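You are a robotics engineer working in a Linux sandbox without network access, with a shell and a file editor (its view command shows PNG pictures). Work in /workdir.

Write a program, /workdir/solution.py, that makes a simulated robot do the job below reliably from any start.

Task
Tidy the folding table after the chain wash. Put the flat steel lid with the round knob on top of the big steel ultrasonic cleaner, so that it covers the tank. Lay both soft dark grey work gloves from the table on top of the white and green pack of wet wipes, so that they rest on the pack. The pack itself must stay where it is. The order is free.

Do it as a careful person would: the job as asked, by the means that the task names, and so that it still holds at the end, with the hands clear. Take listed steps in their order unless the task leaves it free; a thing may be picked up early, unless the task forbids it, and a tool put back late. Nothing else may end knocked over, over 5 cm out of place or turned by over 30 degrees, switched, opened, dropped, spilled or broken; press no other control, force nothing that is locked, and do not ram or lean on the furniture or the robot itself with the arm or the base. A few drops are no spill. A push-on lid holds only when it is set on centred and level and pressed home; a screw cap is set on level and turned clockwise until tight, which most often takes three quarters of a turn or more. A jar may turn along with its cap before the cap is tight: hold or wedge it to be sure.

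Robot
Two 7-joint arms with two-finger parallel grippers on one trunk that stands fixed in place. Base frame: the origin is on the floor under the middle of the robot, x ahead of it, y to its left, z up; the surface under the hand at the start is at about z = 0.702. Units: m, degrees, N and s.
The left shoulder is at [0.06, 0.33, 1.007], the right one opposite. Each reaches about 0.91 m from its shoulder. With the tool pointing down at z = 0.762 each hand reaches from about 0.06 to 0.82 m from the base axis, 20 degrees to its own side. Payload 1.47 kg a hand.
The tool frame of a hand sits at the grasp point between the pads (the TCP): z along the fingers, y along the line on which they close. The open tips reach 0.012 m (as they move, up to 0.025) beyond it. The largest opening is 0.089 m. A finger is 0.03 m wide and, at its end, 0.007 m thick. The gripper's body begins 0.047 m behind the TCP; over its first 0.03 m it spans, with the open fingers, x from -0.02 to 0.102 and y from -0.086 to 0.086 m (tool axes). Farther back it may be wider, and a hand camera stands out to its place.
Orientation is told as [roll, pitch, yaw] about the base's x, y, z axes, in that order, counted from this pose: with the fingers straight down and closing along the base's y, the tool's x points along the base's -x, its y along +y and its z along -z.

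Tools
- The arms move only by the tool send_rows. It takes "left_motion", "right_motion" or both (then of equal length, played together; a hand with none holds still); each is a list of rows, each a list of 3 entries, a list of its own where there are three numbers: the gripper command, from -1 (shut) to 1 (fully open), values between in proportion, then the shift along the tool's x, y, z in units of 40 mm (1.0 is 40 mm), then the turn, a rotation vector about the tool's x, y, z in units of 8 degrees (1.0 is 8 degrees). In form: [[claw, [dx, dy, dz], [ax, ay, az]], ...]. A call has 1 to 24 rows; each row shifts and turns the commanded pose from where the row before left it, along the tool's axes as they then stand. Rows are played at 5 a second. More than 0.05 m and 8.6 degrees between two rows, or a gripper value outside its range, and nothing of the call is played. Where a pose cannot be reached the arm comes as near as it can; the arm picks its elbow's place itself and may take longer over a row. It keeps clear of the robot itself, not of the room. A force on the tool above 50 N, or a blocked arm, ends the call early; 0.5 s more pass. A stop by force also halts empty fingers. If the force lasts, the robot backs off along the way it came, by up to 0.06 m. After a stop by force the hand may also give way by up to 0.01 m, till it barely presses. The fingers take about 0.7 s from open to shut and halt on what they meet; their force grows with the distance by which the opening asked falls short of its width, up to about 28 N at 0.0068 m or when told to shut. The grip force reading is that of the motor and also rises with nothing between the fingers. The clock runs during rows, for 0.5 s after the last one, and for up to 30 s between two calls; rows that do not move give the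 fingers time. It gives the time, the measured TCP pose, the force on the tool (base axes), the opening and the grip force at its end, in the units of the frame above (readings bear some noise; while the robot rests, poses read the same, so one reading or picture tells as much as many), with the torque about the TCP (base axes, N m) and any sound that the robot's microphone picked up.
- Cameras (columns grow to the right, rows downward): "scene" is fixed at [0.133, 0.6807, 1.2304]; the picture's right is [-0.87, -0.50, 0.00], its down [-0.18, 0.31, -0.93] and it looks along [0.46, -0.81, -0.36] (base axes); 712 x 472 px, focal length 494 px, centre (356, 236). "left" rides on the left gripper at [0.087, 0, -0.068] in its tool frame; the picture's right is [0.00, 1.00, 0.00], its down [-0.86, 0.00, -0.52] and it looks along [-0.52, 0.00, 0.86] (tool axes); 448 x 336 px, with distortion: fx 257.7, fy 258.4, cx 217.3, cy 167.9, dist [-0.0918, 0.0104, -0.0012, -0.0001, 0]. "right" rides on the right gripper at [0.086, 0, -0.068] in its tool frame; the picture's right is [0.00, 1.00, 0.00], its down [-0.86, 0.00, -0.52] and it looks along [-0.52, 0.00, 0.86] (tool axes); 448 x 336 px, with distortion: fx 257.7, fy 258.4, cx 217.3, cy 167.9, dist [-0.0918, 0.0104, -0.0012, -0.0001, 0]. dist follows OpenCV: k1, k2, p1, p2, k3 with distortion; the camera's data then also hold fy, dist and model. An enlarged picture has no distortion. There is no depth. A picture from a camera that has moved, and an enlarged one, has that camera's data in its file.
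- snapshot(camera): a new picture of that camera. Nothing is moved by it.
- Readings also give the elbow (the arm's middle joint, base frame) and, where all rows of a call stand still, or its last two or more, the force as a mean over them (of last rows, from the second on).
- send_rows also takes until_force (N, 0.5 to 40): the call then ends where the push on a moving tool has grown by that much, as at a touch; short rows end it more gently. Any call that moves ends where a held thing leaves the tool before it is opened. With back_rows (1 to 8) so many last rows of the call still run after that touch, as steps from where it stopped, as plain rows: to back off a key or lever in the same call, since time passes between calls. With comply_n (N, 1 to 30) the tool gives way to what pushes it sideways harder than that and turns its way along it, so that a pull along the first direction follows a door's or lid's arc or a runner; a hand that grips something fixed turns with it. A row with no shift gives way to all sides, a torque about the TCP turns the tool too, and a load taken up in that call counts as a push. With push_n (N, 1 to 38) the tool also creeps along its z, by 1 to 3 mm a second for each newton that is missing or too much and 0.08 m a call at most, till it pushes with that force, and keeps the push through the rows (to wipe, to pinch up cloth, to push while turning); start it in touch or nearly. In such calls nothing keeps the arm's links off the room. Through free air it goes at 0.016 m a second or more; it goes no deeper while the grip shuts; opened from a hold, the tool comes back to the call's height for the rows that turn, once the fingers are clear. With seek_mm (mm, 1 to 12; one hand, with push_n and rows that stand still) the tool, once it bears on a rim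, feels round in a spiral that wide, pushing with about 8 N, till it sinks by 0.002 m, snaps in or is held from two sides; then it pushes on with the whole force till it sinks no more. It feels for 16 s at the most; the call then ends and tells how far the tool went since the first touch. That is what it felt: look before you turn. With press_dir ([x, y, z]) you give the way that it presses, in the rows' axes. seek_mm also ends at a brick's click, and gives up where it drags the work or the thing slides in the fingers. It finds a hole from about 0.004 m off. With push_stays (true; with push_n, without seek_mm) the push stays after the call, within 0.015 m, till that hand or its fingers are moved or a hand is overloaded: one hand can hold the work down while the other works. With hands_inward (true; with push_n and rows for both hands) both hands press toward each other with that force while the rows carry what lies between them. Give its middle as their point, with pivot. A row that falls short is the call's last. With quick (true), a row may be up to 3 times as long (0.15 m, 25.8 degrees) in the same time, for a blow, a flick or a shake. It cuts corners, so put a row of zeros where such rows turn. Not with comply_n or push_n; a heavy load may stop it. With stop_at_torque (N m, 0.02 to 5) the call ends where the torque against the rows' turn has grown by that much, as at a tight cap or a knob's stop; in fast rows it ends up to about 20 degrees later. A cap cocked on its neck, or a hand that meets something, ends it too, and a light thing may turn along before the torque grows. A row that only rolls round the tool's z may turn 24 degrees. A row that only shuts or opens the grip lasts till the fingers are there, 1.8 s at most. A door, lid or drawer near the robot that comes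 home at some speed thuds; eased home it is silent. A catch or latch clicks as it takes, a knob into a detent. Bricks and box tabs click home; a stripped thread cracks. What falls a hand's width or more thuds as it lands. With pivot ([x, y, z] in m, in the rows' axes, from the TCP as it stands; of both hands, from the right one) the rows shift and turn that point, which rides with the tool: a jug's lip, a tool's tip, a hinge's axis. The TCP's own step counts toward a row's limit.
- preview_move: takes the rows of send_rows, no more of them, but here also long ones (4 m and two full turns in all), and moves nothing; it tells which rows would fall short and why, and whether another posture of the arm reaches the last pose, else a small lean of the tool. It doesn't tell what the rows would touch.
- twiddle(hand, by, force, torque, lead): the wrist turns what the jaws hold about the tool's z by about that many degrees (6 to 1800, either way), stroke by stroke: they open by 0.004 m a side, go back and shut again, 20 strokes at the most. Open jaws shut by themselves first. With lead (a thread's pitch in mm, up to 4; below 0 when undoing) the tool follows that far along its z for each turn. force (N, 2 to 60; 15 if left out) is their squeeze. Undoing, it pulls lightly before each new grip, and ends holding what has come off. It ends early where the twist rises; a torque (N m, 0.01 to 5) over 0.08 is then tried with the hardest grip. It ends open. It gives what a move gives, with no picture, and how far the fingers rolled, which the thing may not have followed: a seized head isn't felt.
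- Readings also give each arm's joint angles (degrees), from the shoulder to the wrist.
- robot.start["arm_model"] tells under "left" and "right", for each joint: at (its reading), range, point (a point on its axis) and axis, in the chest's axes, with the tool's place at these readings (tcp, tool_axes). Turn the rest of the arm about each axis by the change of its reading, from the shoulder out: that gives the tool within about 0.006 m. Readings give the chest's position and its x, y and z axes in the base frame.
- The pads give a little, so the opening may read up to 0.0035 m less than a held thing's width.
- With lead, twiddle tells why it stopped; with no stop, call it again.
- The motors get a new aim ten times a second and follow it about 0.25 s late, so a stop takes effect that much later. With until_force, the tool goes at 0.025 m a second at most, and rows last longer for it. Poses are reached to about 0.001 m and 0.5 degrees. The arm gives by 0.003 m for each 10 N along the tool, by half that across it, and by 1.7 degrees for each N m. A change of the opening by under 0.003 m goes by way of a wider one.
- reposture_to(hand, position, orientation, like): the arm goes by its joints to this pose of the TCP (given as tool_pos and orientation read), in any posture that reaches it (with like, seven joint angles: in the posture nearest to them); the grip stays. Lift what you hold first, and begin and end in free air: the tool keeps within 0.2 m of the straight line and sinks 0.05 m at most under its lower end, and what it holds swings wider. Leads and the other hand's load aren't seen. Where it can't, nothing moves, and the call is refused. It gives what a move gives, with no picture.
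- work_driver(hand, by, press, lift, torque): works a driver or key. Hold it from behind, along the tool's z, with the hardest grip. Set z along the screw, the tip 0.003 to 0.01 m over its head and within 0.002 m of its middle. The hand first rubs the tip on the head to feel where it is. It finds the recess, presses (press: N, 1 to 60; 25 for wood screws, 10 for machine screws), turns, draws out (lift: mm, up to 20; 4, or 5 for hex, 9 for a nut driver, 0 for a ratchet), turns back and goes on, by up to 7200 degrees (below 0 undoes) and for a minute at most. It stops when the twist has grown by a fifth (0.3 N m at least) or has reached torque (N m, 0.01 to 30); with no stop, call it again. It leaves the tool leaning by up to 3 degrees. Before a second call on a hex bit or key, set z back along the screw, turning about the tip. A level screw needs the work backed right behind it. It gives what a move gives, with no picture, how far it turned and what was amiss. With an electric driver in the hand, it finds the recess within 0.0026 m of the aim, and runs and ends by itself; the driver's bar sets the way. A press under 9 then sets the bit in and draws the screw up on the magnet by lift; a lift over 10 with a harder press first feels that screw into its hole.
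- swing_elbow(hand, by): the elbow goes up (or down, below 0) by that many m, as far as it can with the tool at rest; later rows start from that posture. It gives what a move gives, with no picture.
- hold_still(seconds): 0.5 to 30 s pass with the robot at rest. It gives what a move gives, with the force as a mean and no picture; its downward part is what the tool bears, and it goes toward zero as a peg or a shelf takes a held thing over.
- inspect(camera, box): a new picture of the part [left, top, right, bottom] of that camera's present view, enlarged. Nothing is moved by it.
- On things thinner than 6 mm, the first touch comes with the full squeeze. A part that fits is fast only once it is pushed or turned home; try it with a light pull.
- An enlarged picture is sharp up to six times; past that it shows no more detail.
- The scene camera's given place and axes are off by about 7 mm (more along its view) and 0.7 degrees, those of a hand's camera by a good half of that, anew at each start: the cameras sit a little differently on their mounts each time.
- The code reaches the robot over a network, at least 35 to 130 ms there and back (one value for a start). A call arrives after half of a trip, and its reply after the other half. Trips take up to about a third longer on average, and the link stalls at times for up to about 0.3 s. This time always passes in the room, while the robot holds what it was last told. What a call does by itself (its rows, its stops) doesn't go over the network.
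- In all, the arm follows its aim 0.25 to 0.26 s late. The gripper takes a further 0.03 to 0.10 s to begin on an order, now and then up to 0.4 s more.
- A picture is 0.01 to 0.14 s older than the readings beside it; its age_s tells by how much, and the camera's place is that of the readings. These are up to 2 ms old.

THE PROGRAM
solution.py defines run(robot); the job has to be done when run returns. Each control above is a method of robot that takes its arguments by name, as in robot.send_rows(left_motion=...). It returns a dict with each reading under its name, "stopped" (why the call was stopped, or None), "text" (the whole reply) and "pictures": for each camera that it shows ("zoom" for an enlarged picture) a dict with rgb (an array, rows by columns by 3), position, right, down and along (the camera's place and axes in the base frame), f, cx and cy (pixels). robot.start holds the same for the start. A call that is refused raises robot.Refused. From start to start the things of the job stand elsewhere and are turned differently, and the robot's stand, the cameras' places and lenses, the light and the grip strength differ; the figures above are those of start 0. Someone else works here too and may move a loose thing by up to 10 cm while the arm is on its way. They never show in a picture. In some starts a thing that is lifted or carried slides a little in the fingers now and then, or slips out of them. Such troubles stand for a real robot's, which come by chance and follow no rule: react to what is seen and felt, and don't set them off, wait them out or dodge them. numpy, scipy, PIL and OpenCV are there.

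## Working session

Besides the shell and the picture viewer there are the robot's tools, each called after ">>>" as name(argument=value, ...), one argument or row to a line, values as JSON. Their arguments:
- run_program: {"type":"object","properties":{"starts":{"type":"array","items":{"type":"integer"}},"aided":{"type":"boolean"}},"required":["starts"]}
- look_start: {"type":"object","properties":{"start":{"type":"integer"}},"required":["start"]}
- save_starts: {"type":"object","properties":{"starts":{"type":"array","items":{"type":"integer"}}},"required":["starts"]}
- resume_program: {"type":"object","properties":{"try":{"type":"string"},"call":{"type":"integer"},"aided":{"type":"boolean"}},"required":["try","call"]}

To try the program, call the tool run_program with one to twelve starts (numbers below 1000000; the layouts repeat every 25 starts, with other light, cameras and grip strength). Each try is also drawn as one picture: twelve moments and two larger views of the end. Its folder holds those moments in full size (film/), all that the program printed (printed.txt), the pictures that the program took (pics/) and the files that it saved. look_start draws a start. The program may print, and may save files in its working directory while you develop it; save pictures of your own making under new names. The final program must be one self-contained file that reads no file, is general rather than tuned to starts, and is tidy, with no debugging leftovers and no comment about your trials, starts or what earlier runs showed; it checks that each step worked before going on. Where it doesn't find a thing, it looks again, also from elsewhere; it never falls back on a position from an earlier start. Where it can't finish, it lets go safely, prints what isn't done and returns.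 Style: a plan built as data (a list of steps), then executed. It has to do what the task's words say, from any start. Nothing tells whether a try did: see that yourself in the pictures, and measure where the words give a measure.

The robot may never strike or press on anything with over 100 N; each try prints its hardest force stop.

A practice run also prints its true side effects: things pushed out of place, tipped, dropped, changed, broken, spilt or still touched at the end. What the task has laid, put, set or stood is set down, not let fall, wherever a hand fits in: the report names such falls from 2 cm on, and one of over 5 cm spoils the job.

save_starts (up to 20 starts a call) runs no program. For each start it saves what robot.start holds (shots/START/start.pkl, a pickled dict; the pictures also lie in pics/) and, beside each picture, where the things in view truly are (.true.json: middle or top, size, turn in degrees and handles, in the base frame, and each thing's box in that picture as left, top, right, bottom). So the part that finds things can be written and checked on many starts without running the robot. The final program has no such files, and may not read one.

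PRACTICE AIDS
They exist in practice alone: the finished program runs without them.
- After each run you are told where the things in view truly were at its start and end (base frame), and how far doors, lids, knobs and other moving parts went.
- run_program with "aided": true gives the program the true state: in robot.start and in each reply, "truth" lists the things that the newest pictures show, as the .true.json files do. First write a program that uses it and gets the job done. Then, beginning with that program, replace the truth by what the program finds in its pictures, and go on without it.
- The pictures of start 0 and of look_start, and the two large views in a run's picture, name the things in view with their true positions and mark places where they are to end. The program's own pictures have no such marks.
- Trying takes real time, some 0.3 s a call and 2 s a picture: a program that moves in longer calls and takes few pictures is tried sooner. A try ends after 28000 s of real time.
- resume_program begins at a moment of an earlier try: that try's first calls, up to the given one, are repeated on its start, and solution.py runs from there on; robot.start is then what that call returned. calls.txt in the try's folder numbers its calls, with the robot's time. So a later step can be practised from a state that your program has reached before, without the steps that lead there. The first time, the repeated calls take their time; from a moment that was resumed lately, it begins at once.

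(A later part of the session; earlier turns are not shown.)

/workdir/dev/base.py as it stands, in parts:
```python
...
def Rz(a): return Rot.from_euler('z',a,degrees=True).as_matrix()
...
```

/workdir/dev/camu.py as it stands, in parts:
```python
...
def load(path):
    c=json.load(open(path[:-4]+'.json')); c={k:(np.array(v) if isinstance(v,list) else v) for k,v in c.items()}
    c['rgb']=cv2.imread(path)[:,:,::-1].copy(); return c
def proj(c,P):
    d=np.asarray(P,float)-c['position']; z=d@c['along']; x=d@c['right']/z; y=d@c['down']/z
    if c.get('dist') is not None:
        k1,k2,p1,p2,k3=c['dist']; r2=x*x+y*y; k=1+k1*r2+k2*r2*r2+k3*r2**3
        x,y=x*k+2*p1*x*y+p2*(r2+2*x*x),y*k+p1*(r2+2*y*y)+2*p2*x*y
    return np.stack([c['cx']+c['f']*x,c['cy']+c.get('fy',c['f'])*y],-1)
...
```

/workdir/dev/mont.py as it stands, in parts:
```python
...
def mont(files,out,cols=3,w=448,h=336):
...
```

```bash
cd /workdir && cat dev/e7.py && cat dev/e8.py && cat dev/camu.py dev/vm.py dev/mont.py dev/kin.py
```

```text
def ext(w): return 0.012+math.sqrt(0.055**2-(w/2-0.0088)**2)-0.042
def cmd(w): return w/0.0887*2-1
CAM=np.array([0.087,0,-0.068])
def view(target,R,dist,up=10):
    a=math.radians(31-up); d=np.array([-math.sin(a),0,math.cos(a)])
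    return np.array(target)-R@(CAM+dist*d)
def yawof(b,h):
    return b.yaw[h]
def turn_to(b,h,p,yaw,tilt,**kw):
    # yaw is unwrapped; tilt>0 raises the camera side
    p0,R0_=b.pose(h); y0,t0=b.yt[h]; n=max(1,int(abs(yaw-y0)//60)+1)
    w=[(p0+(np.array(p)-p0)*i/n,lean(y0+(yaw-y0)*i/n+180,t0+(tilt-t0)*i/n)) for i in range(1,n+1)]
    b.yt[h]=(yaw,tilt)
    return b.send(h,b.rows(h,w,**kw))
def rec(b,cam,tag):
    b.n+=1; r=b.r.snapshot(camera=cam)
    d={'pic':r['pictures'][cam],'truth':r['truth'],'tag':tag,'cam':cam,'read':{k:v for k,v in b.last.items() if k not in('pictures','truth','text')}}
    pickle.dump(d,open(f'v{b.n:02d}_{tag}.pkl','wb'))
    for t in r['truth']:
        if t['name'] in('steel lid','wet wipes pack','cleaner rim'): b.T[t['name']]=t
    g=truth(r,'work glove')
    if g: b.T['g']=g
    print('#',tag,b.last['time_s'],[(t['name'][:5],t.get('centre'),t.get('yaw'),t.get('tilt')) for t in r['truth'] if t['name'] in('steel lid','wet wipes pack','work glove')])
    return r
def wrap(a,p=360): return (a+p/2)%p-p/2
def wristd(p,R,S=np.array([0.06,-0.33,1.007])):
    j7=p-0.247*R[:,2]; d=j7-S; ax=d@R[:,2]; rad=np.sqrt(d@d-ax*ax)
    return np.hypot(ax,rad-0.076)
def do_lid(b):
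    h='right'; L=lambda: np.array(b.T['steel lid']['centre'])
    for yaw,tilt in [(0,0),(-90,0),(-180,25)]:
        turn_to(b,h,view(L(),lean(yaw+180,tilt),0.42),yaw,tilt); rec(b,h,f'lid{-yaw}')
    C=np.array(b.T['cleaner rim']['top'])
    turn_to(b,h,view(C,lean(15,42),0.30),-165,42); rec(b,h,'rim')
    best=None
    ll=b.T['steel lid']['yaw']+90
    for ap in range(0,61,5):
        t=next((t for t in range(20,50) if wristd(C+[0,0,.07],lean(ap,t))<0.632),99)
        ag=wrap(ap-92+ll+10,180)-10
        cost=t+0.15*abs(ag)
        if best is None or cost<best[0]: best=(cost,ap,ag,t)
    _,ap,ag,tilt=best; print('plan',best)
    Rg=lean(ag,tilt); fw=Rz(ag)@[1,0,0]
    p,R=b.pose(h); b.go(h,[p[0]-0.08,-0.3,1.12],R)
    turn_to(b,h,view(L(),Rg,0.32),ag-180,tilt); rec(b,h,'lidnear')
    b.grip[h]=cmd(0.05)
    for i in range(3):
        G=L()+[0,0,0.011+0.012]-0.004*fw
        b.go(h,G+[0,0,0.07],Rg); rec(b,h,'lidhover')
        if np.linalg.norm(L()+[0,0,0.023]-0.004*fw-G)<0.004: break
    b.go(h,G+[0,0,0.02],Rg); b.go(h,G,Rg,step=0.005,until_force=4); b.claw(h,-1,4); rec(b,h,'lidheld')
    b.go(h,G+[0,0,0.12],Rg,step=0.03); rec(b,h,'lidlift')
    ap=ag+wrap(92-(b.T['steel lid']['yaw']+90)+ag-ap,180)+ap-ag
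    b.go(h,[min(G[0],0.55),G[1]-0.02,1.04],Rg)
    if b.last[h+'_gripper_width']<0.01:
        b.last=b.r.hold_still(seconds=2); b.claw(h,1); turn_to(b,h,[0.4,-0.33,1.15],-180,31); rec(b,h,'lidlost'); return
    P=C+[0,0,0.016+0.012]-0.004*(Rz(ap)@[1,0,0])
    turn_to(b,h,P+[-0.06,-0.06,0.045],ap-180,tilt); rec(b,h,'lidcarry')
    b.go(h,P+[0,0,0.03],lean(ap,tilt)); rec(b,h,'lidabove')
    if b.last[h+'_gripper_width']<0.01:
        b.last=b.r.hold_still(seconds=2); b.claw(h,1); turn_to(b,h,[0.4,-0.33,1.15],-180,31); rec(b,h,'lidlost'); return
    e=C-L(); e[2]=0; ap+=wrap(2-b.T['steel lid']['yaw'],180); P=b.pose(h)[0]+e
    b.go(h,P,lean(ap,tilt)); b.go(h,P-[0,0,0.05],lean(ap,tilt),step=0.005,until_force=4); rec(b,h,'liddown')
    b.claw(h,0.2,3); b.go(h,b.pose(h)[0]+[0,0,0.05]-0.04*lean(ap,tilt)[:,2],None)
    b.grip[h]=1; turn_to(b,h,view(C,lean(15,42),0.30),-165,42); rec(b,h,'liddone')
def cuff(g):
    c=np.array(g['corners']); o=np.argsort(c[:,1]); a=c[o[:2]].mean(0); u=np.array(g['centre'])-a; u[2]=0; u/=np.linalg.norm(u)
    return a,u
def do_glove(b,k):
    h='left'
    turn_to(b,h,[0.33,0.15,1.10],180,36); rec(b,h,'survey')
    def cur():
        gs=[g for g in b.T['g'] if g['centre'][2]<0.76]
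        return max(gs,key=lambda t:t['top_z']) if gs else None
    if cur() is None: return
    a,u=cuff(cur()); d=math.degrees(math.atan2(u[1],u[0]))
    b.grip[h]=cmd(0.084)
    turn_to(b,h,view(a+0.05*u,lean(d,15),0.30),d+180,15); rec(b,h,'glovenear')
    for i in range(3):
        a,u=cuff(cur()); d=math.degrees(math.atan2(u[1],u[0])); W=a+0.024*u
        turn_to(b,h,[W[0],W[1],0.83],d+180,0); rec(b,h,'glovehover')
        if np.linalg.norm(cuff(cur())[0]-a)<0.005: break
    tip=0.703 if cur()['top_z']<0.728 else 0.716
    b.go(h,[W[0],W[1],0.765],lean(d,0)); b.go(h,[W[0],W[1],tip+ext(0.084)],lean(d,0),step=0.005,until_force=4)
    ws=[0.084,0.076,0.068,0.058,0.045,0.03,0.015,0,0,0]
    b.grip[h]=-1
    b.send(h,[[cmd(w1),[0,0,-(ext(w1)-ext(w0))/0.04],[0,0,0]] for w0,w1 in zip(ws,ws[1:])]); rec(b,h,'gloveheld')
    b.go(h,[W[0]-0.01,W[1],0.79],lean(d,0),step=0.03)
    turn_to(b,h,[W[0]-0.06,W[1],0.90],d+180,15); rec(b,h,'glovelift')
    pk=b.T['wet wipes pack']; P=np.array(pk['centre']); dd=wrap(pk['yaw']-30,180)+30
    for i in range(2):
        P=np.array(b.T['wet wipes pack']['centre'])
        u=Rz(dd)@[1,0,0]; n=Rz(dd)@[0,1,0]; T=P+(-0.036 if k==0 else 0.036)*n-0.082*u
        turn_to(b,h,[T[0],T[1],0.89],dd+180,15); rec(b,h,'gloveabove')
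        if np.linalg.norm(P-b.T['wet wipes pack']['centre'])<0.005: break
    b.go(h,[T[0],T[1],0.835],lean(dd,15),step=0.02); b.go(h,[T[0],T[1],0.80],lean(dd,15),step=0.005,until_force=3)
    b.claw(h,cmd(0.07),4); b.go(h,[T[0],T[1],0.92],None,step=0.03); rec(b,h,'glovelaid'); gl(b.last)
    b.grip[h]=1
def run(robot):
    b=B(robot); b.yt={'left':(0,0),'right':(0,0)}; b.T={}
    rec(b,'right','start'); rec(b,'left','start')
    turn_to(b,'left',[0.33,0.25,1.12],90,0); rec(b,'left','left90')
    do_lid(b)
    turn_to(b,'right',[0.3,-0.42,1.15],-180,15)
    do_glove(b,0); do_glove(b,1)
    turn_to(b,'left',view(b.T['wet wipes pack']['centre'],lean(0,31),0.40),180,31); rec(b,'left','final')
def wrap(a,p=360): return (a+p/2)%p-p/2
def run(robot):
    b=B(robot); b.grip['right']=-1; b.show=lambda h:None; h='right'
    b.last=robot.hold_still(seconds=0.5)
    p,R=b.pose(h); z0=p[2]; C=np.array([0.718,-0.061,0.983])
    b.go(h,p+[0,0,0.016],R)
    for mode in ['seek','wiggle']:
      for dx,dy,da in [(4,0,0),(-4,2,0),(0,-5,0),(0,0,2),(3,3,-2)]:
        t=truth(b.last,'steel lid')[0]; p,R=b.pose(h)
        q=p+C-t['centre']+[dx/1000,dy/1000,0]; R1=Rz(da+wrap(2-t['yaw'],180))@R
        b.go(h,q,R1)
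        b.go(h,q-[0,0,0.02],R1,step=0.002,until_force=4)
        t0=truth(b.last,'steel lid')[0]; T0=b.last['time_s']
        p,R=b.pose(h); dn=list(map(float,R.T@[0,0,-1]))
        if mode=='seek':
            L=b.send(h,[[-1,[0,0,0],[0,0,0]]]*3,push_n=6,seek_mm=7,press_dir=dn)
        else:
            w=[(p,R)]*2
            for k in range(1,21):
                r=0.0055*min(1,k/14); a=k*math.radians(52)
                w.append((p+[r*math.cos(a),r*math.sin(a),0],Rz(2*math.sin(k*1.3))@R))
            L=b.send(h,b.rows(h,w),push_n=3,press_dir=dn,comply_n=4)
        t=truth(L,'steel lid')[0]; e=b.pose(h)
        print(mode,(dx,dy,da),t0['centre'],t0['yaw'],'->',t['centre'],t['yaw'],t['tilt'],'z',round((e[0][2]-z0)*1000,1),'F',L['right_ft_force'],'T',L['right_wrist_torque'],round(L['time_s']-T0,1),(L['stopped'] or '')[:110])
        b.go(h,e[0]+[0,0,0.018],e[1])
    print([k for k in L if not k.startswith(('left','right','chest'))])
import json,cv2,numpy as np
def load(path):
    c=json.load(open(path[:-4]+'.json')); c={k:(np.array(v) if isinstance(v,list) else v) for k,v in c.items()}
    c['rgb']=cv2.imread(path)[:,:,::-1].copy(); return c
def proj(c,P):
    d=np.asarray(P,float)-c['position']; z=d@c['along']; x=d@c['right']/z; y=d@c['down']/z
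    if c.get('dist') is not None:
        k1,k2,p1,p2,k3=c['dist']; r2=x*x+y*y; k=1+k1*r2+k2*r2*r2+k3*r2**3
        x,y=x*k+2*p1*x*y+p2*(r2+2*x*x),y*k+p1*(r2+2*y*y)+2*p2*x*y
    return np.stack([c['cx']+c['f']*x,c['cy']+c.get('fy',c['f'])*y],-1)
def rect(c,ctr,z,half,res):
    # columns: -y to the right, rows: -x down
    n=int(2*half[0]/res); m=int(2*half[1]/res)
    X=ctr[0]+half[0]-(np.arange(n)+.5)*res; Y=ctr[1]+half[1]-(np.arange(m)+.5)*res
    P=np.stack(np.broadcast_arrays(X[:,None],Y[None,:],z),-1)
    uv=proj(c,P).astype(np.float32)
    return cv2.remap(c['rgb'],uv[...,0],uv[...,1],cv2.INTER_CUBIC)
def grid(im,res,step=0.01):
    im=im.copy(); n,m=im.shape[:2]
    for i in range(-40,41):
        r=int(round(n/2+i*step/res)); cc=int(round(m/2+i*step/res))
        for j in range(-40,41):
            c2=int(round(m/2+j*step/res))
            if 0<=r<n and 0<=c2<m: cv2.circle(im,(c2,r),2 if (i%5==0 and j%5==0) else 0,(255,0,0),-1)
    return im
import sys,pickle,cv2,os
sys.path.insert(0,'/workdir/dev')
from mont import mont
ims=[]
for f in sys.argv[3:]:
    im=pickle.load(open(f,'rb'))['pic']['rgb'][:,:,::-1].copy()
    cv2.putText(im,f.split('start',1)[1][:-4],(4,14),0,0.5,(0,0,255),1); ims.append(im)
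w=int(sys.argv[2]); mont(ims,'/workdir/dev/m.png',int(sys.argv[1]),w,w*3//4)
import sys,cv2,numpy as np,os
def mont(files,out,cols=3,w=448,h=336):
    ims=[]
    for f in files:
        im=cv2.imread(f) if isinstance(f,str) else f
        s=min(w/im.shape[1],h/im.shape[0]); im=cv2.resize(im,None,fx=s,fy=s,interpolation=cv2.INTER_AREA if s<1 else cv2.INTER_CUBIC)
        c=np.zeros((h,w,3),np.uint8); c[:im.shape[0],:im.shape[1]]=im[:h,:w]
        if isinstance(f,str): cv2.putText(c,os.path.basename(f)[:-4],(4,14),0,0.5,(0,0,255),1)
        ims.append(c)
    while len(ims)%cols: ims.append(np.zeros((h,w,3),np.uint8))
    cv2.imwrite(out,np.vstack([np.hstack(ims[i:i+cols]) for i in range(0,len(ims),cols)]))
if __name__=='__main__':
    cols=int(sys.argv[1]); w=int(sys.argv[2]); mont(sys.argv[3:],'/workdir/dev/m.png',cols,w,w*3//4)
import pickle,numpy as np
from scipy.spatial.transform import Rotation as Rot
from scipy.optimize import least_squares
import sys; sys.path.insert(0,'/workdir/dev')
from base import *
M=pickle.load(open('/workdir/shots/0/start.pkl','rb'))['arm_model']
def fk(h,q,pts=False):
    m=M[h]; R=np.eye(3); t=np.zeros(3); P=[]
    for i in range(7):
        a=np.array(m['axis'][i]); a/=np.linalg.norm(a); p=np.array(m['point'][i])
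        P.append(R@p+t+[0,0,1.007])
        Ri=Rot.from_rotvec(a*np.radians(q[i]-m['at'][i])).as_matrix()
        t=t+R@(p-Ri@p); R=R@Ri
    out=(R@np.array(m['tcp'])+t+[0,0,1.007],R@np.array(m['tool_axes']).T)
    return out+(P,) if pts else out
def ik(h,p,R,q0,w=1e-4):
    rg=np.array(M[h]['range'])
    def f(q):
        p1,R1=fk(h,q); return np.r_[p1-p,0.2*Rot.from_matrix(R1@R.T).as_rotvec(),w*np.radians(q-q0)]
    r=least_squares(f,np.clip(q0,rg[:,0]+1,rg[:,1]-1),bounds=(rg[:,0],rg[:,1]),x_scale=30)
    return r.x,np.linalg.norm(r.fun[:6])
```

```bash
cd /workdir && python dev/vm.py 4 400 runs/009_start2/v0[1-9]*.pkl runs/009_start2/v1[0-6]*.pkl; ls runs/009_start2 runs/009_start4; python - <<'E'
import pickle
d=pickle.load(open('shots/0/start.pkl','rb'))
print(d.keys())
import json
print(json.dumps(json.load(open('shots/0/pics/000_right.true.json')))[:3000])
E
```

```text
runs/009_start2:
calls.txt
film
film.png
pics
printed.txt
solution.py
v01_start.pkl
v02_start.pkl
v03_left90.pkl
v04_lid0.pkl
v05_lid90.pkl
v06_lid180.pkl
v07_rim.pkl
v08_lidnear.pkl
v09_lidhover.pkl
v10_lidheld.pkl
v11_lidlift.pkl
v12_lidcarry.pkl
v13_lidabove.pkl
v14_liddown.pkl
v15_liddone.pkl
v16_survey.pkl
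v17_glovenear.pkl
v18_glovehover.pkl
v19_gloveheld.pkl
v20_glovelift.pkl
v21_gloveabove.pkl
v22_glovelaid.pkl
v23_survey.pkl
v24_glovenear.pkl
v25_glovehover.pkl
v26_gloveheld.pkl
v27_glovelift.pkl
v28_gloveabove.pkl
v29_glovelaid.pkl
v30_final.pkl

runs/009_start4:
calls.txt
film
film.png
pics
printed.txt
solution.py
v01_start.pkl
v02_start.pkl
v03_left90.pkl
v04_lid0.pkl
v05_lid90.pkl
v06_lid180.pkl
v07_rim.pkl
v08_lidnear.pkl
v09_lidhover.pkl
v10_lidheld.pkl
v11_lidlift.pkl
v12_lidcarry.pkl
v13_lidabove.pkl
v14_liddown.pkl
v15_liddone.pkl
v16_survey.pkl
v17_glovenear.pkl
v18_glovehover.pkl
v19_gloveheld.pkl
v20_glovelift.pkl
v21_gloveabove.pkl
v22_glovelaid.pkl
v23_survey.pkl
v24_glovenear.pkl
v25_glovehover.pkl
v26_gloveheld.pkl
v27_glovelift.pkl
v28_gloveabove.pkl
v29_glovelaid.pkl
v30_final.pkl
dict_keys(['stopped', 'text', 'time_s', 'left_tool_pos', 'left_orientation', 'left_ft_force', 'left_wrist_torque', 'left_gripper_width', 'left_grasp_force', 'left_joint angles', 'left_elbow', 'right_tool_pos', 'right_orientation', 'right_ft_force', 'right_wrist_torque', 'right_gripper_width', 'right_grasp_force', 'right_joint angles', 'right_elbow', 'chest position', 'chest axes', 'pictures', 'arm_model'])
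{"time_s": 0.0, "things": [{"name": "steel lid", "centre": [0.658, -0.299, 0.716], "size": [0.171, 0.326, 0.028], "yaw": -90.0, "tilt": 0, "foot_top_z": [0.702, 0.73], "handles": [[0.658, -0.299, 0.727]], "box": [90, 125, 179, 238]}, {"name": "cleaner rim", "top": [0.768, -0.011, 0.964], "size": [0.32, 0.176], "yaw": -88.0}, {"name": "work glove", "centre": [0.556, 0.254, 0.726], "corners": [[0.606, 0.349, 0.72], [0.546, 0.367, 0.724], [0.516, 0.151, 0.727], [0.579, 0.149, 0.723]], "top_z": 0.737, "box": [339, 132, 432, 178]}, {"name": "wet wipes pack", "centre": [0.558, 0.006, 0.744], "size": [0.25, 0.15, 0.084], "yaw": 100.0, "tilt": 0, "foot_top_z": [0.702, 0.786], "box": [202, 114, 343, 204]}, {"name": "work glove", "centre": [0.551, 0.262, 0.71], "corners": [[0.595, 0.36, 0.707], [0.521, 0.366, 0.706], [0.507, 0.165, 0.707], [0.569, 0.155, 0.711]], "top_z": 0.72, "box": [341, 130, 429, 164]}, {"name": "wipes flap", "centre": [0.546, 0.012, 0.791], "handles": [[0.59, 0.02, 0.792]], "moves": "turns", "axis": [0.18, -0.98, 0.0], "pivot": [0.505, 0.005, 0.791], "now": -0.0, "shut_open": [0.0, 150.0], "box": [249, 144, 311, 189]}]}
```

View /workdir/dev/m.png

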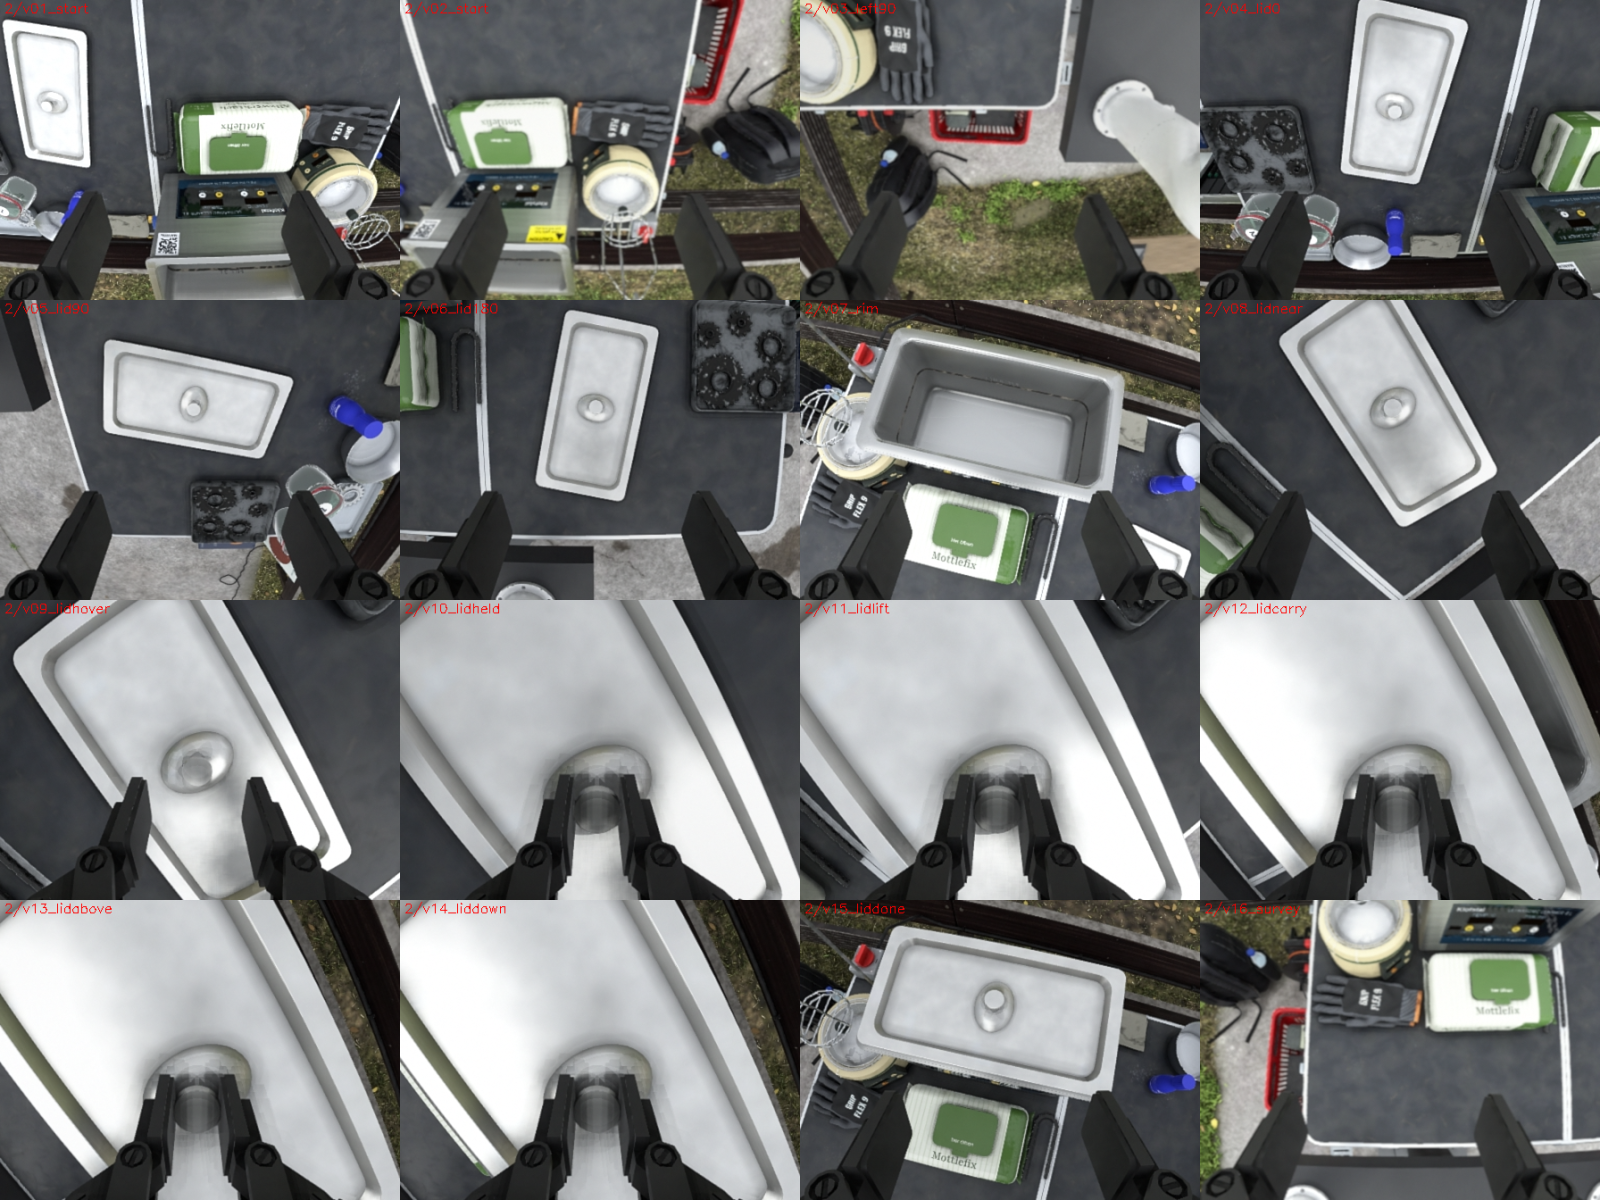

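```bash
cd /workdir && python dev/vm.py 4 400 runs/009_start2/v1[7-9]*.pkl runs/009_start2/v2*.pkl runs/009_start2/v30*.pkl runs/009_start4/v30*.pkl runs/009_start3/v30*.pkl
```

```text
(no output)
```

View /workdir/dev/m.png

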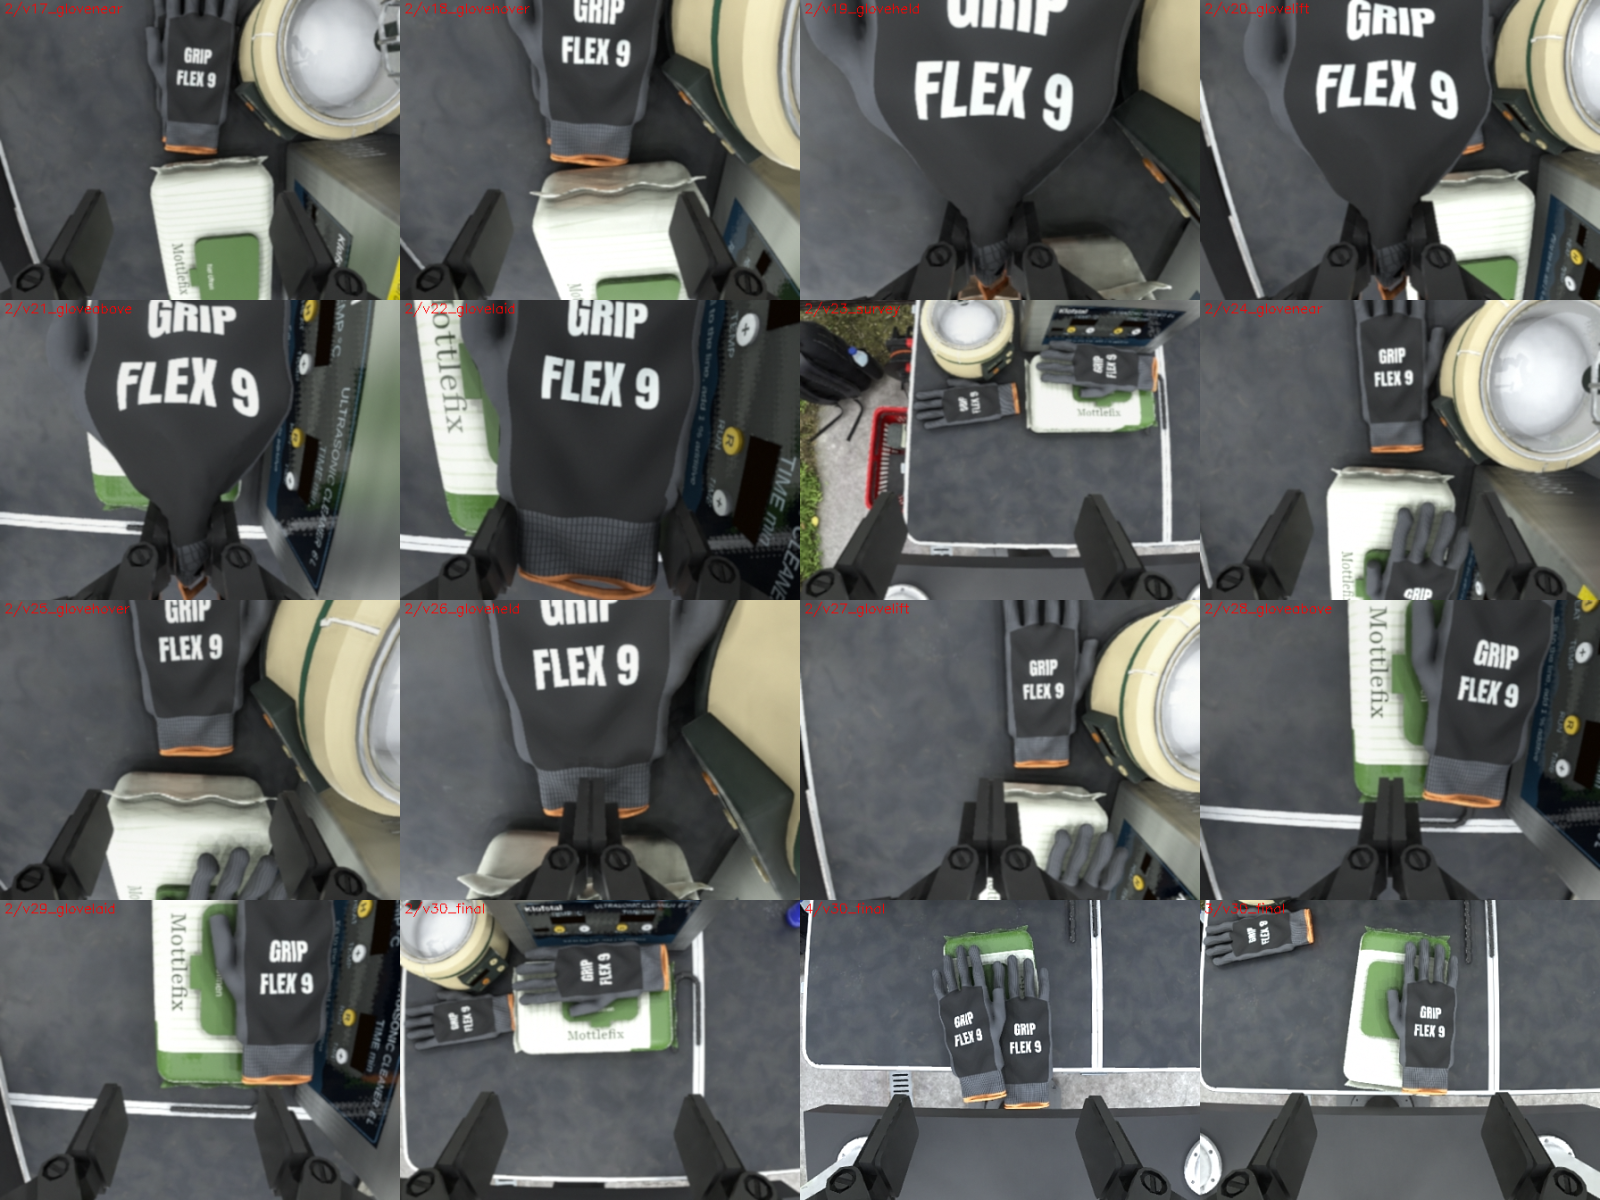

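```bash
cd /workdir && cat > dev/col.py <<'E'
import pickle,json,sys,numpy as np,cv2
sys.path.insert(0,'dev')
from camu import *
from base import Rz
def samp(c,P):
    uv=proj(c,P); u,v=int(round(uv[0])),int(round(uv[1]))
    if not(2<u<445 and 2<v<200): return None
    return c['rgb'][v-1:v+2,u-1:u+2].reshape(-1,3).mean(0).astype(int)
for s in range(25):
    d=pickle.load(open(f'shots/{s}/start.pkl','rb'))
    for cam in ['left']:
        c={k:(np.array(v) if isinstance(v,list) else v) for k,v in d['pictures'][cam].items()}
        T=[t for k in('left','right','scene') for t in json.load(open(f'shots/{s}/pics/000_{k}.true.json'))['things']]
        pk=[t for t in T if t['name']=='wet wipes pack'][0]; R=Rz(pk['yaw']); C=np.array(pk['centre'])
        g=max([t for t in T if t['name']=='work glove'],key=lambda t:t['top_z'])
        cc=np.array(g['corners']); a=cc[np.argsort(cc[:,1])[:2]].mean(0)
        uv=proj(c,a).round().astype(int); w=c['rgb'][max(0,uv[1]-6):uv[1]+7,max(0,uv[0]-6):uv[0]+7].reshape(-1,3).astype(int)
        o=w[np.argsort(w[:,0]-w[:,2])[-8:]].mean(0).astype(int) if len(w) else None
        G=np.array(g['centre'])
        print(s,'med',np.median(c['rgb'][:150].reshape(-1,3),0).astype(int),'tab',samp(c,G*[1,1,0]+[-0.1,0.02,0.702]),'flap',samp(c,C+R@[0.01,0.03,0.049]),'wh',samp(c,C+R@[-0.085,0.0,0.042]),'or',o,'gl',samp(c,G+[-0.004,-0.05,0.008]),'pot',samp(c,G+[0.149-0.09,0.005,0.08]))
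print({k:v for k,v in d['pictures']['left'].items() if k!='rgb'})
print(d['arm_model']['left']['range'])
E
python dev/col.py
```

```text
0 med [82 81 86] tab [77 76 82] flap [109 139  87] wh [246 238 233] or [212 144 101] gl [55 53 56] pot [239 221 189]
1 med [86 87 92] tab [81 83 90] flap [124 160 102] wh [254 254 254] or [213 148 102] gl [61 60 64] pot [251 246 214]
2 med [86 89 93] tab [83 87 93] flap [113 152  89] wh [247 248 245] or [205 144  98] gl [60 62 63] pot [244 240 207]
3 med [84 88 91] tab [81 86 91] flap [129 171 108] wh [254 254 254] or [235 173 113] gl [57 60 62] pot [229 223 179]
4 med [123 118 106] tab [85 91 99] flap [125 168 110] wh [254 254 254] or [249 197 136] gl [60 63 67] pot None
5 med [83 86 88] tab [80 84 86] flap [121 161  98] wh [254 254 254] or [177 125  84] gl [57 59 59] pot [250 246 200]
6 med [84 84 89] tab [80 81 88] flap [121 155  99] wh [255 254 254] or [244 172 117] gl [55 55 58] pot [226 211 174]
7 med [67 68 69] tab [61 63 66] flap [100 130  79] wh [222 223 212] or [202 138  90] gl [46 46 46] pot [215 204 166]
8 med [76 79 86] tab [71 76 86] flap [109 146  97] wh [254 254 254] or [238 171 123] gl [51 54 59] pot [227 219 188]
9 med [80 80 81] tab [79 79 82] flap [115 149  89] wh [252 253 248] or [236 170 114] gl [54 53 53] pot [249 238 198]
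10 med [84 86 89] tab [79 82 88] flap [129 167 106] wh [254 254 254] or [238 179 125] gl [57 59 61] pot [237 230 192]
11 med [78 81 86] tab [77 80 86] flap [112 151  93] wh None or [243 175 120] gl [54 55 57] pot None
12 med [77 80 88] tab [71 77 87] flap [114 154 102] wh [254 254 254] or [217 158 112] gl [54 57 62] pot [226 220 190]
13 med [76 75 78] tab [68 70 76] flap [107 139  86] wh [251 252 246] or [226 156 104] gl [48 49 51] pot None
14 med [73 73 75] tab [67 70 76] flap [107 140  89] wh [241 242 237] or [220 151 102] gl [53 54 57] pot [236 225 189]
15 med [81 83 89] tab [78 80 87] flap [102 139  83] wh [254 254 254] or [194 134  93] gl [56 58 60] pot [245 237 203]
16 med [77 81 90] tab [75 80 89] flap [109 149  98] wh [254 254 254] or [215 153 104] gl [50 53 58] pot [242 238 209]
17 med [81 78 77] tab [79 78 79] flap [120 147  89] wh [248 244 235] or [226 158 105] gl [56 54 53] pot [246 231 188]
18 med [82 85 93] tab [81 85 95] flap [121 161 106] wh [254 254 254] or [252 182 128] gl [58 59 64] pot [249 247 216]
19 med [80 80 84] tab [81 81 85] flap [101 133  78] wh [248 248 245] or [200 138  95] gl [53 53 55] pot [249 239 204]
20 med [83 86 92] tab [81 84 93] flap [117 155  98] wh [254 254 254] or [234 171 121] gl [56 58 61] pot [232 223 185]
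21 med [82 78 77] tab [78 75 75] flap [119 147  86] wh [254 253 240] or [234 158 101] gl [54 52 50] pot [241 217 170]
22 med [73 76 78] tab [71 75 79] flap [103 140  85] wh [247 253 247] or [224 159 107] gl [49 50 52] pot [203 195 159]
23 med [63 67 71] tab [61 65 71] flap [ 94 127  80] wh [209 215 212] or [191 144  99] gl [45 47 49] pot [195 191 160]
24 med [78 75 76] tab [69 70 74] flap [105 136  84] wh [229 227 221] or [212 149 101] gl [50 50 51] pot None
{'position': array([0.2481, 0.2022, 1.2474]), 'right': array([ 1.1e-03,  1.0e+00, -5.0e-04]), 'down': array([ 8.563e-01, -7.000e-04,  5.166e-01]), 'along': array([ 0.5166, -0.001 , -0.8563]), 'f': 257.7, 'cx': 217.3, 'cy': 167.9, 'fy': 258.4, 'dist': array([-0.0918,  0.0104, -0.0012, -0.0001,  0.    ]), 'model': 'radial', 'age_s': 0.029}
[[-175.0, 175.0], [-116.0, 118.0], [-175.0, 175.0], [-3.0, 181.0], [-175.0, 175.0], [-95.0, 178.0], [-175.0, 175.0]]
```

```bash
cd /workdir && cat > dev/p1.py <<'E'
"""Put the steel lid on the ultrasonic cleaner and lay both work gloves on the pack of wipes."""
import math
from collections import namedtuple

import cv2
import numpy as np
from scipy.ndimage import map_coordinates
from scipy.optimize import least_squares
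from scipy.spatial.transform import Rotation

UP = np.array([0.0, 0.0, 1.0])
TABLE_Z = 0.702


# ------------------------------------------------------------------ geometry

def wrap(angle, period=360.0):
    return (angle + period / 2) % period - period / 2


def about_z(angle):
    return Rotation.from_euler("z", angle, degrees=True).as_matrix()


def heading(angle):
    return np.array([math.cos(math.radians(angle)), math.sin(math.radians(angle)), 0.0])


def bearing(vector):
    return math.degrees(math.atan2(vector[1], vector[0]))


def lean(azimuth, tilt):
    """Tool axes with the camera toward `azimuth` and the fingers raised that way by `tilt`."""
    return Rotation.from_euler("yz", [-tilt, azimuth], degrees=True).as_matrix() @ np.diag([1.0, -1.0, -1.0])


class Pose(namedtuple("Pose", "at axes")):
    """Place and axes of a thing or of a tool."""

    @classmethod
    def level(cls, x, y, z, yaw):
        return cls(np.array([x, y, z], float), about_z(yaw))

    @property
    def yaw(self):
        return bearing(self.axes[:, 0])

    def out(self, points):
        return self.at + np.asarray(points) @ self.axes.T

    def into(self, points):
        return (np.asarray(points) - self.at) @ self.axes

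    def carrying(self, inner):
        return Pose(self.out(inner.at), self.axes @ inner.axes)

    def inverse(self):
        return Pose(self.into(np.zeros(3)), self.axes.T)

    def nudged(self, step):
        """Shifted by step[:3] and turned by the rotation vector step[3:], in base axes."""
        return Pose(self.at + step[:3], Rotation.from_rotvec(step[3:]).as_matrix() @ self.axes)

    def shifted(self, shift):
        return Pose(self.at + shift, self.axes)


# ------------------------------------------------------------------- gripper

FULL_OPENING = 0.0887


def tip_reach(opening):
    """How far the finger tips reach beyond the TCP; they swing on a parallel linkage."""
    return math.sqrt(0.055 ** 2 - (opening / 2 - 0.0088) ** 2) - 0.030


def finger_corners(opening, side):
    """Corners of one finger and its linkage, in tool axes."""
    tip, inner = tip_reach(opening), opening / 2
    profile = [(inner, tip), (inner + 0.007, tip), (inner + 0.036, tip - 0.061), (inner, tip - 0.061)]
    return np.array([(x, side * y, z) for x in (-0.015, 0.015) for y, z in profile])


# -------------------------------------------------------------------- vision

class View:
    """One picture of a hand camera. `mount` is that camera's shift and turn on its seat."""

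    def __init__(self, picture, tool, opening, mount):
        self.rgb = np.asarray(picture["rgb"], np.float32)
        self.grey = cv2.GaussianBlur(self.rgb.mean(axis=2), (0, 0), 0.6)
        self.camera = Pose(np.array(picture["position"]),
                           np.array([picture["right"], picture["down"], picture["along"]]).T)
        self.focal = np.array([picture["f"], picture["fy"]])
        self.centre = np.array([picture["cx"], picture["cy"]])
        self.dist = np.array(picture["dist"])
        self.mount = mount
        self.clear = np.ones(self.grey.shape, np.uint8)
        for side in (-1, 1):
            outline = cv2.convexHull(self.pixels(tool.out(finger_corners(opening, side))).astype(np.int32))
            cv2.fillConvexPoly(self.clear, outline, 0)
        self.clear = cv2.erode(self.clear, np.ones((13, 13), np.uint8))
        self.clear[:2] = self.clear[-2:] = self.clear[:, :2] = self.clear[:, -2:] = 0

    def pixels(self, points, mount=None):
        mount = self.mount if mount is None else mount
        local = self.camera.into(points) - mount[:3]
        local = local - np.cross(mount[3:], local)
        x, y = np.moveaxis(np.clip(local[..., :2] / np.maximum(local[..., 2:], 1e-3), -1.5, 1.5), -1, 0)
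        k1, k2, p1, p2, k3 = self.dist
        r2 = x * x + y * y
        radial = 1 + r2 * (k1 + r2 * (k2 + r2 * k3))
        bent = [x * radial + 2 * p1 * x * y + p2 * (r2 + 2 * x * x),
                y * radial + p1 * (r2 + 2 * y * y) + 2 * p2 * x * y]
        return self.centre + self.focal * np.stack(bent, axis=-1)

    @property
    def eye(self):
        return self.camera.out(self.mount[:3])

    def shows(self, pixels):
        return map_coordinates(self.clear, [pixels[..., 1], pixels[..., 0]], order=0) > 0

    def plan(self, centre, half, cell):
        """The level plane through `centre` as seen from above: colours, where it is seen, and its points."""
        steps = np.arange(-half, half + cell / 2, cell)
        points = centre + np.stack(np.broadcast_arrays(steps[:, None], steps[None, :], 0.0), axis=-1)
        pixels = self.pixels(points).astype(np.float32)
        blur = 0.4 * cell * self.focal[0] / np.linalg.norm(centre - self.eye)
        source = cv2.GaussianBlur(self.rgb, (0, 0), blur)
        return cv2.remap(source, pixels, None, cv2.INTER_LINEAR), self.shows(pixels), points


def rectangle(length, width, z, sign, corner=0.02):
    """Edge points (x, y, z, outward normal, sign) of a rectangle; sign is that of the brightness step outward."""
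    rows = []
    for side in (-1, 1):
        for t in np.linspace(-1, 1, int(length / 0.008)) * (length / 2 - corner):
            rows.append((t, side * width / 2, z, 0, side, 0, sign))
        for t in np.linspace(-1, 1, int(width / 0.008)) * (width / 2 - corner):
            rows.append((side * length / 2, t, z, side, 0, 0, sign))
    return np.array(rows)


def best_match(layers, points, cell, stamp, angles):
    """Slide and turn a stamp over the layers of a plan; stamp(angle) gives points and a weight for each layer."""
    best = (-np.inf, None)
    for angle in angles:
        spots, weights = stamp(angle)
        cells = np.round(spots[:, :2] / cell).astype(int)
        radius = np.abs(cells).max(axis=0)
        kernel = np.zeros((*(2 * radius + 1), len(layers)), np.float32)
        np.add.at(kernel, tuple((cells + radius).T), weights)
        score = sum(cv2.filter2D(layer.astype(np.float32), -1, kernel[..., k], borderType=cv2.BORDER_CONSTANT)
                    for k, layer in enumerate(layers))
        peak = np.unravel_index(score.argmax(), score.shape)
        if score[peak] > best[0]:
            best = (float(score[peak]), Pose.level(*points[peak], angle))
    return best


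def match_outline(view, edges, centre, half):
    """Rough pose of a level outline at the height of `centre`."""
    cell = 0.004
    rgb, seen, points = view.plan(centre, half, cell)
    grey = cv2.GaussianBlur(np.log(rgb.mean(axis=2) + 30), (0, 0), 0.7)
    gx, gy = np.gradient(grey)
    scale = seen / (np.hypot(gx, gy) + 0.04)

    def stamp(angle):
        turn = about_z(angle).T
        return edges[:, :3] @ turn, (edges[:, 3:6] @ turn)[:, :2] * edges[:, 6:] / len(edges)

    return best_match([gx * scale, gy * scale], points, cell, stamp, np.arange(0, 180, 2.5))


Found = namedtuple("Found", "spots pixels normals expected")


def find_edges(view, edges, pose, span, mount=None):
    """Look up to `span` pixels to each side of an outline for the real edges."""
    pixels = view.pixels(pose.out(edges[:, :3]), mount)
    along = view.pixels(pose.out(edges[:, :3] + 1e-3 * np.cross(UP, edges[:, 3:6])), mount) - pixels
    outward = view.pixels(pose.out(edges[:, :3] + 1e-3 * edges[:, 3:6]), mount) - pixels
    along /= np.linalg.norm(along, axis=1, keepdims=True) + 1e-9
    normals = along[:, ::-1] * [1, -1]
    normals *= np.sign(np.sum(normals * outward, axis=1, keepdims=True))
    offsets = np.arange(-span - 1, span + 1.01, 0.25)
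    track = pixels[:, None] + offsets[None, :, None] * normals[:, None]
    profile = sum(map_coordinates(view.grey, (track + s * along[:, None])[..., ::-1].transpose(2, 0, 1),
                                  order=1, mode="nearest") for s in (-1, 0, 1)) / 3
    step = (profile[:, 6:] - profile[:, :-6]) / 1.5
    step = np.where(edges[:, 6:] == 0, np.abs(step), step * edges[:, 6:])
    offsets = offsets[3:-3]
    crest = np.zeros(step.shape, bool)
    crest[:, 1:-1] = (step[:, 1:-1] >= step[:, :-2]) & (step[:, 1:-1] > step[:, 2:]) & (step[:, 1:-1] > 3)
    merit = crest * np.sqrt(np.abs(step)) * np.exp(-0.5 * (offsets / span) ** 2)
    pick = merit.argmax(axis=1)
    seen = view.shows(pixels)
    good = seen & (merit.max(axis=1) > 0)
    return Found(edges[good, :3], (pixels + offsets[pick, None] * normals)[good], normals[good], int(seen.sum()))


def misfit(view, found, pose, mount=None):
    return np.sum((view.pixels(pose.out(found.spots), mount) - found.pixels) * found.normals, axis=1)


def support(view, edges, pose):
    """The share of the visible outline that lies on real edges, and the share of the outline that is visible."""
    slack = max(1.0, 0.001 * view.focal[0] / np.linalg.norm(pose.at - view.eye))
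    found = find_edges(view, edges, pose, 2 * slack)
    return np.sum(np.abs(misfit(view, found, pose)) < slack) / max(found.expected, 1), found.expected / len(edges)


MOUNT_SPREAD = np.array([0.003, 0.003, 0.004, 0.006, 0.006, 0.006])
LEVEL = np.array([0.02, 0.02, 0.0005, 0.002, 0.002, 0.1])


def fit_outline(views, edges, guess, spread=LEVEL, slack=0.008, calibrate=False):
    """Fit an outline to the edges in all views; with `calibrate` the camera's mount is fitted too."""
    mount = views[0].mount
    state = np.r_[np.zeros(6), mount / MOUNT_SPREAD] if calibrate else np.zeros(6)

    def unpack(values):
        return guess.nudged(values[:6] * spread), values[6:] * MOUNT_SPREAD if calibrate else mount

    for share in (1.0, 0.6, 0.35, 0.2):
        pose, seat = unpack(state)
        spans = [max(2.0, share * slack * view.focal[0] / np.linalg.norm(pose.at - view.eye)) for view in views]
        found = [find_edges(view, edges, pose, span, seat) for view, span in zip(views, spans)]

        def residuals(values):
            trial, trial_seat = unpack(values)
            parts = [values]
            for view, edge, span in zip(views, found, spans):
                scaled = misfit(view, edge, trial, trial_seat) / (0.3 * span)
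                parts.append(0.15 * span * np.sign(scaled) * np.sqrt(np.log1p(scaled ** 2)))
            return np.concatenate(parts)

        state = least_squares(residuals, state, max_nfev=15).x
    return unpack(state)
E
cat > dev/load.py <<'E'
import pickle,glob,sys,json,cv2,numpy as np
sys.path.insert(0,'/workdir/dev')
from mont import mont
def RR(rpy):
    from scipy.spatial.transform import Rotation
    return Rotation.from_euler('xyz',rpy,degrees=True).as_matrix()@np.diag([-1.,1.,-1.])
def ld(M,f,mount=None):
    d=pickle.load(open(f,'rb')); h=d['cam']; r=d['read']
    v=M.View(d['pic'],M.Pose(np.array(r[h+'_tool_pos']),RR(r[h+'_orientation'])),r[h+'_gripper_width'],np.zeros(6) if mount is None else mount)
    v.truth=d.get('truth',[]); v.tag=d['tag']; v.read=r; v.cam=h; v.file=f
    return v
def tr(v,name): return [t for t in v.truth if t['name']==name]
def draw(v,edges=None,pose=None,s=2):
    im=v.rgb[:,:,::-1].astype(np.uint8).copy(); im[v.clear==0]=im[v.clear==0]//2+np.array([60,0,0],np.uint8)
    im=cv2.resize(im,None,fx=s,fy=s,interpolation=cv2.INTER_CUBIC)
    if edges is not None:
        for u in v.pixels(pose.out(edges[:,:3])):
            cv2.circle(im,tuple(((u+.5)*s-.5).round().astype(int).tolist()),1,(0,0,255),-1)
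    return im
E
cat > dev/t1.py <<'E'
from load import *
import p1 as M, time
LID=np.vstack([M.rectangle(.326,.171,0,-1),M.rectangle(.294,.139,0,1)])
ims=[]
for s in (1,2,3,4):
    vs=[ld(M,f) for f in sorted(glob.glob(f'/workdir/runs/009_start{s}/v*_lid*.pkl'))]
    vs=[v for v in vs if v.tag in('lid0','lid90','lid180','lidnear')]
    t=tr(vs[0],'steel lid')[0]; print(s,t['centre'],t['yaw']+90)
    for v in vs:
        t0=time.time(); sc,p=M.match_outline(v,LID,np.array([.5,-.3,.7125]),0.42); t1=time.time()
        q,_=M.fit_outline([v],LID,p)
        print('  ',v.tag,round(sc,2),p.at.round(3),round(p.yaw,1),'->',q.at.round(4),round(q.yaw,2),np.round(M.support(v,LID,q),2),round(t1-t0,2),round(time.time()-t1,2))
    q,m=M.fit_outline(vs,LID,q,calibrate=True)
    for v in vs: v.mount=m
    print('  cal',q.at.round(4),round(q.yaw,2),(m*1000).round(1),[np.round(M.support(v,LID,q)[0],2) for v in vs])
    ims.append(draw(vs[-1],LID,q))
mont(ims,'/workdir/dev/m.png',2,896,672)
E
cd dev && python t1.py
```

```text
1 [0.608, -0.35, 0.716] 0.0
   lid0 0.64 [ 0.608 -0.352  0.712] 0.0 -> [ 0.6063 -0.3524  0.7129] 0.26 [0.59 1.  ] 0.53 0.14
   lid90 0.66 [ 0.608 -0.348  0.712] 0.0 -> [ 0.6065 -0.3479  0.7129] 0.19 [0.46 1.  ] 0.55 0.13
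   lid180 0.61 [ 0.608 -0.348  0.712] 0.0 -> [ 0.608  -0.3501  0.7129] 0.29 [0.61 1.  ] 0.57 0.14
   lidnear 0.5 [ 0.608 -0.348  0.712] 2.5 -> [ 0.6073 -0.3512  0.7127] 0.28 [0.55 0.92] 0.57 0.15
  cal [ 0.6079 -0.3502  0.7127] 0.26 [ 0.9 -0.   6.2  1.   0.6  0.3] [np.float64(0.93), np.float64(0.91), np.float64(0.93), np.float64(0.81)]
2 [0.449, -0.467, 0.716] 169.0
   lid0 0.79 [ 0.448 -0.468  0.712] 167.5 -> [ 0.4465 -0.4679  0.7126] 168.61 [0.96 0.98] 0.61 0.17
   lid90 0.77 [ 0.448 -0.464  0.712] 170.0 -> [ 0.4491 -0.4633  0.7125] 168.82 [0.97 1.  ] 0.91 0.16
   lid180 0.78 [ 0.452 -0.468  0.712] 170.0 -> [ 0.4522 -0.4665  0.7128] 168.8 [1. 1.] 0.76 0.13
   lidnear 0.72 [ 0.448 -0.468  0.712] 170.0 -> [ 0.451  -0.469   0.7129] 168.86 [0.83 0.91] 0.55 0.11
  cal [ 0.4494 -0.4671  0.7127] 168.81 [-0.8  2.7  2.2 -0.4  2.9  0.2] [np.float64(0.92), np.float64(0.92), np.float64(0.93), np.float64(0.89)]
3 [0.459, -0.474, 0.716] 9.0
   lid0 0.69 [ 0.46  -0.476  0.712] 7.5 -> [ 0.4587 -0.4739  0.7126] 8.59 [0.42 0.99] 0.55 0.12
   lid90 0.69 [ 0.456 -0.476  0.712] 10.0 -> [ 0.4597 -0.4729  0.7125] 8.67 [0.5 1. ] 0.62 0.19
   lid180 0.71 [ 0.456 -0.472  0.712] 10.0 -> [ 0.4555 -0.4723  0.7127] 9.95 [0.4 1. ] 0.71 0.23
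   lidnear 0.61 [ 0.456 -0.472  0.712] 7.5 -> [ 0.4549 -0.4751  0.7127] 8.7 [0.59 0.93] 0.54 0.13
  cal [ 0.4592 -0.4741  0.7128] 8.68 [ 0.7 -2.1  8.9  2.6  2.7  1.4] [np.float64(0.92), np.float64(0.94), np.float64(0.94), np.float64(0.92)]
4 [0.494, -0.254, 0.716] -1.0
   lid0 0.78 [ 0.488 -0.256  0.712] 177.5 -> [ 0.4887 -0.2574  0.7123] 178.47 [0.83 1.  ] 0.57 0.1
   lid90 0.78 [ 0.492 -0.248  0.712] 177.5 -> [ 0.4923 -0.2476  0.7123] 178.56 [0.83 1.  ] 0.51 0.15
   lid180 0.8 [ 0.5   -0.252  0.712] 177.5 -> [ 0.5007 -0.2511  0.7124] 178.56 [0.92 1.  ] 0.57 0.12
   lidnear 0.79 [ 0.5   -0.256  0.712] 177.5 -> [ 0.5004 -0.2566  0.7128] 178.63 [0.96 1.  ] 0.89 0.17
  cal [ 0.494  -0.254   0.7126] 178.52 [ 3.2  3.  -0.9 -8.1 -0.1  0.9] [np.float64(0.96), np.float64(0.96), np.float64(0.92), np.float64(0.86)]
```

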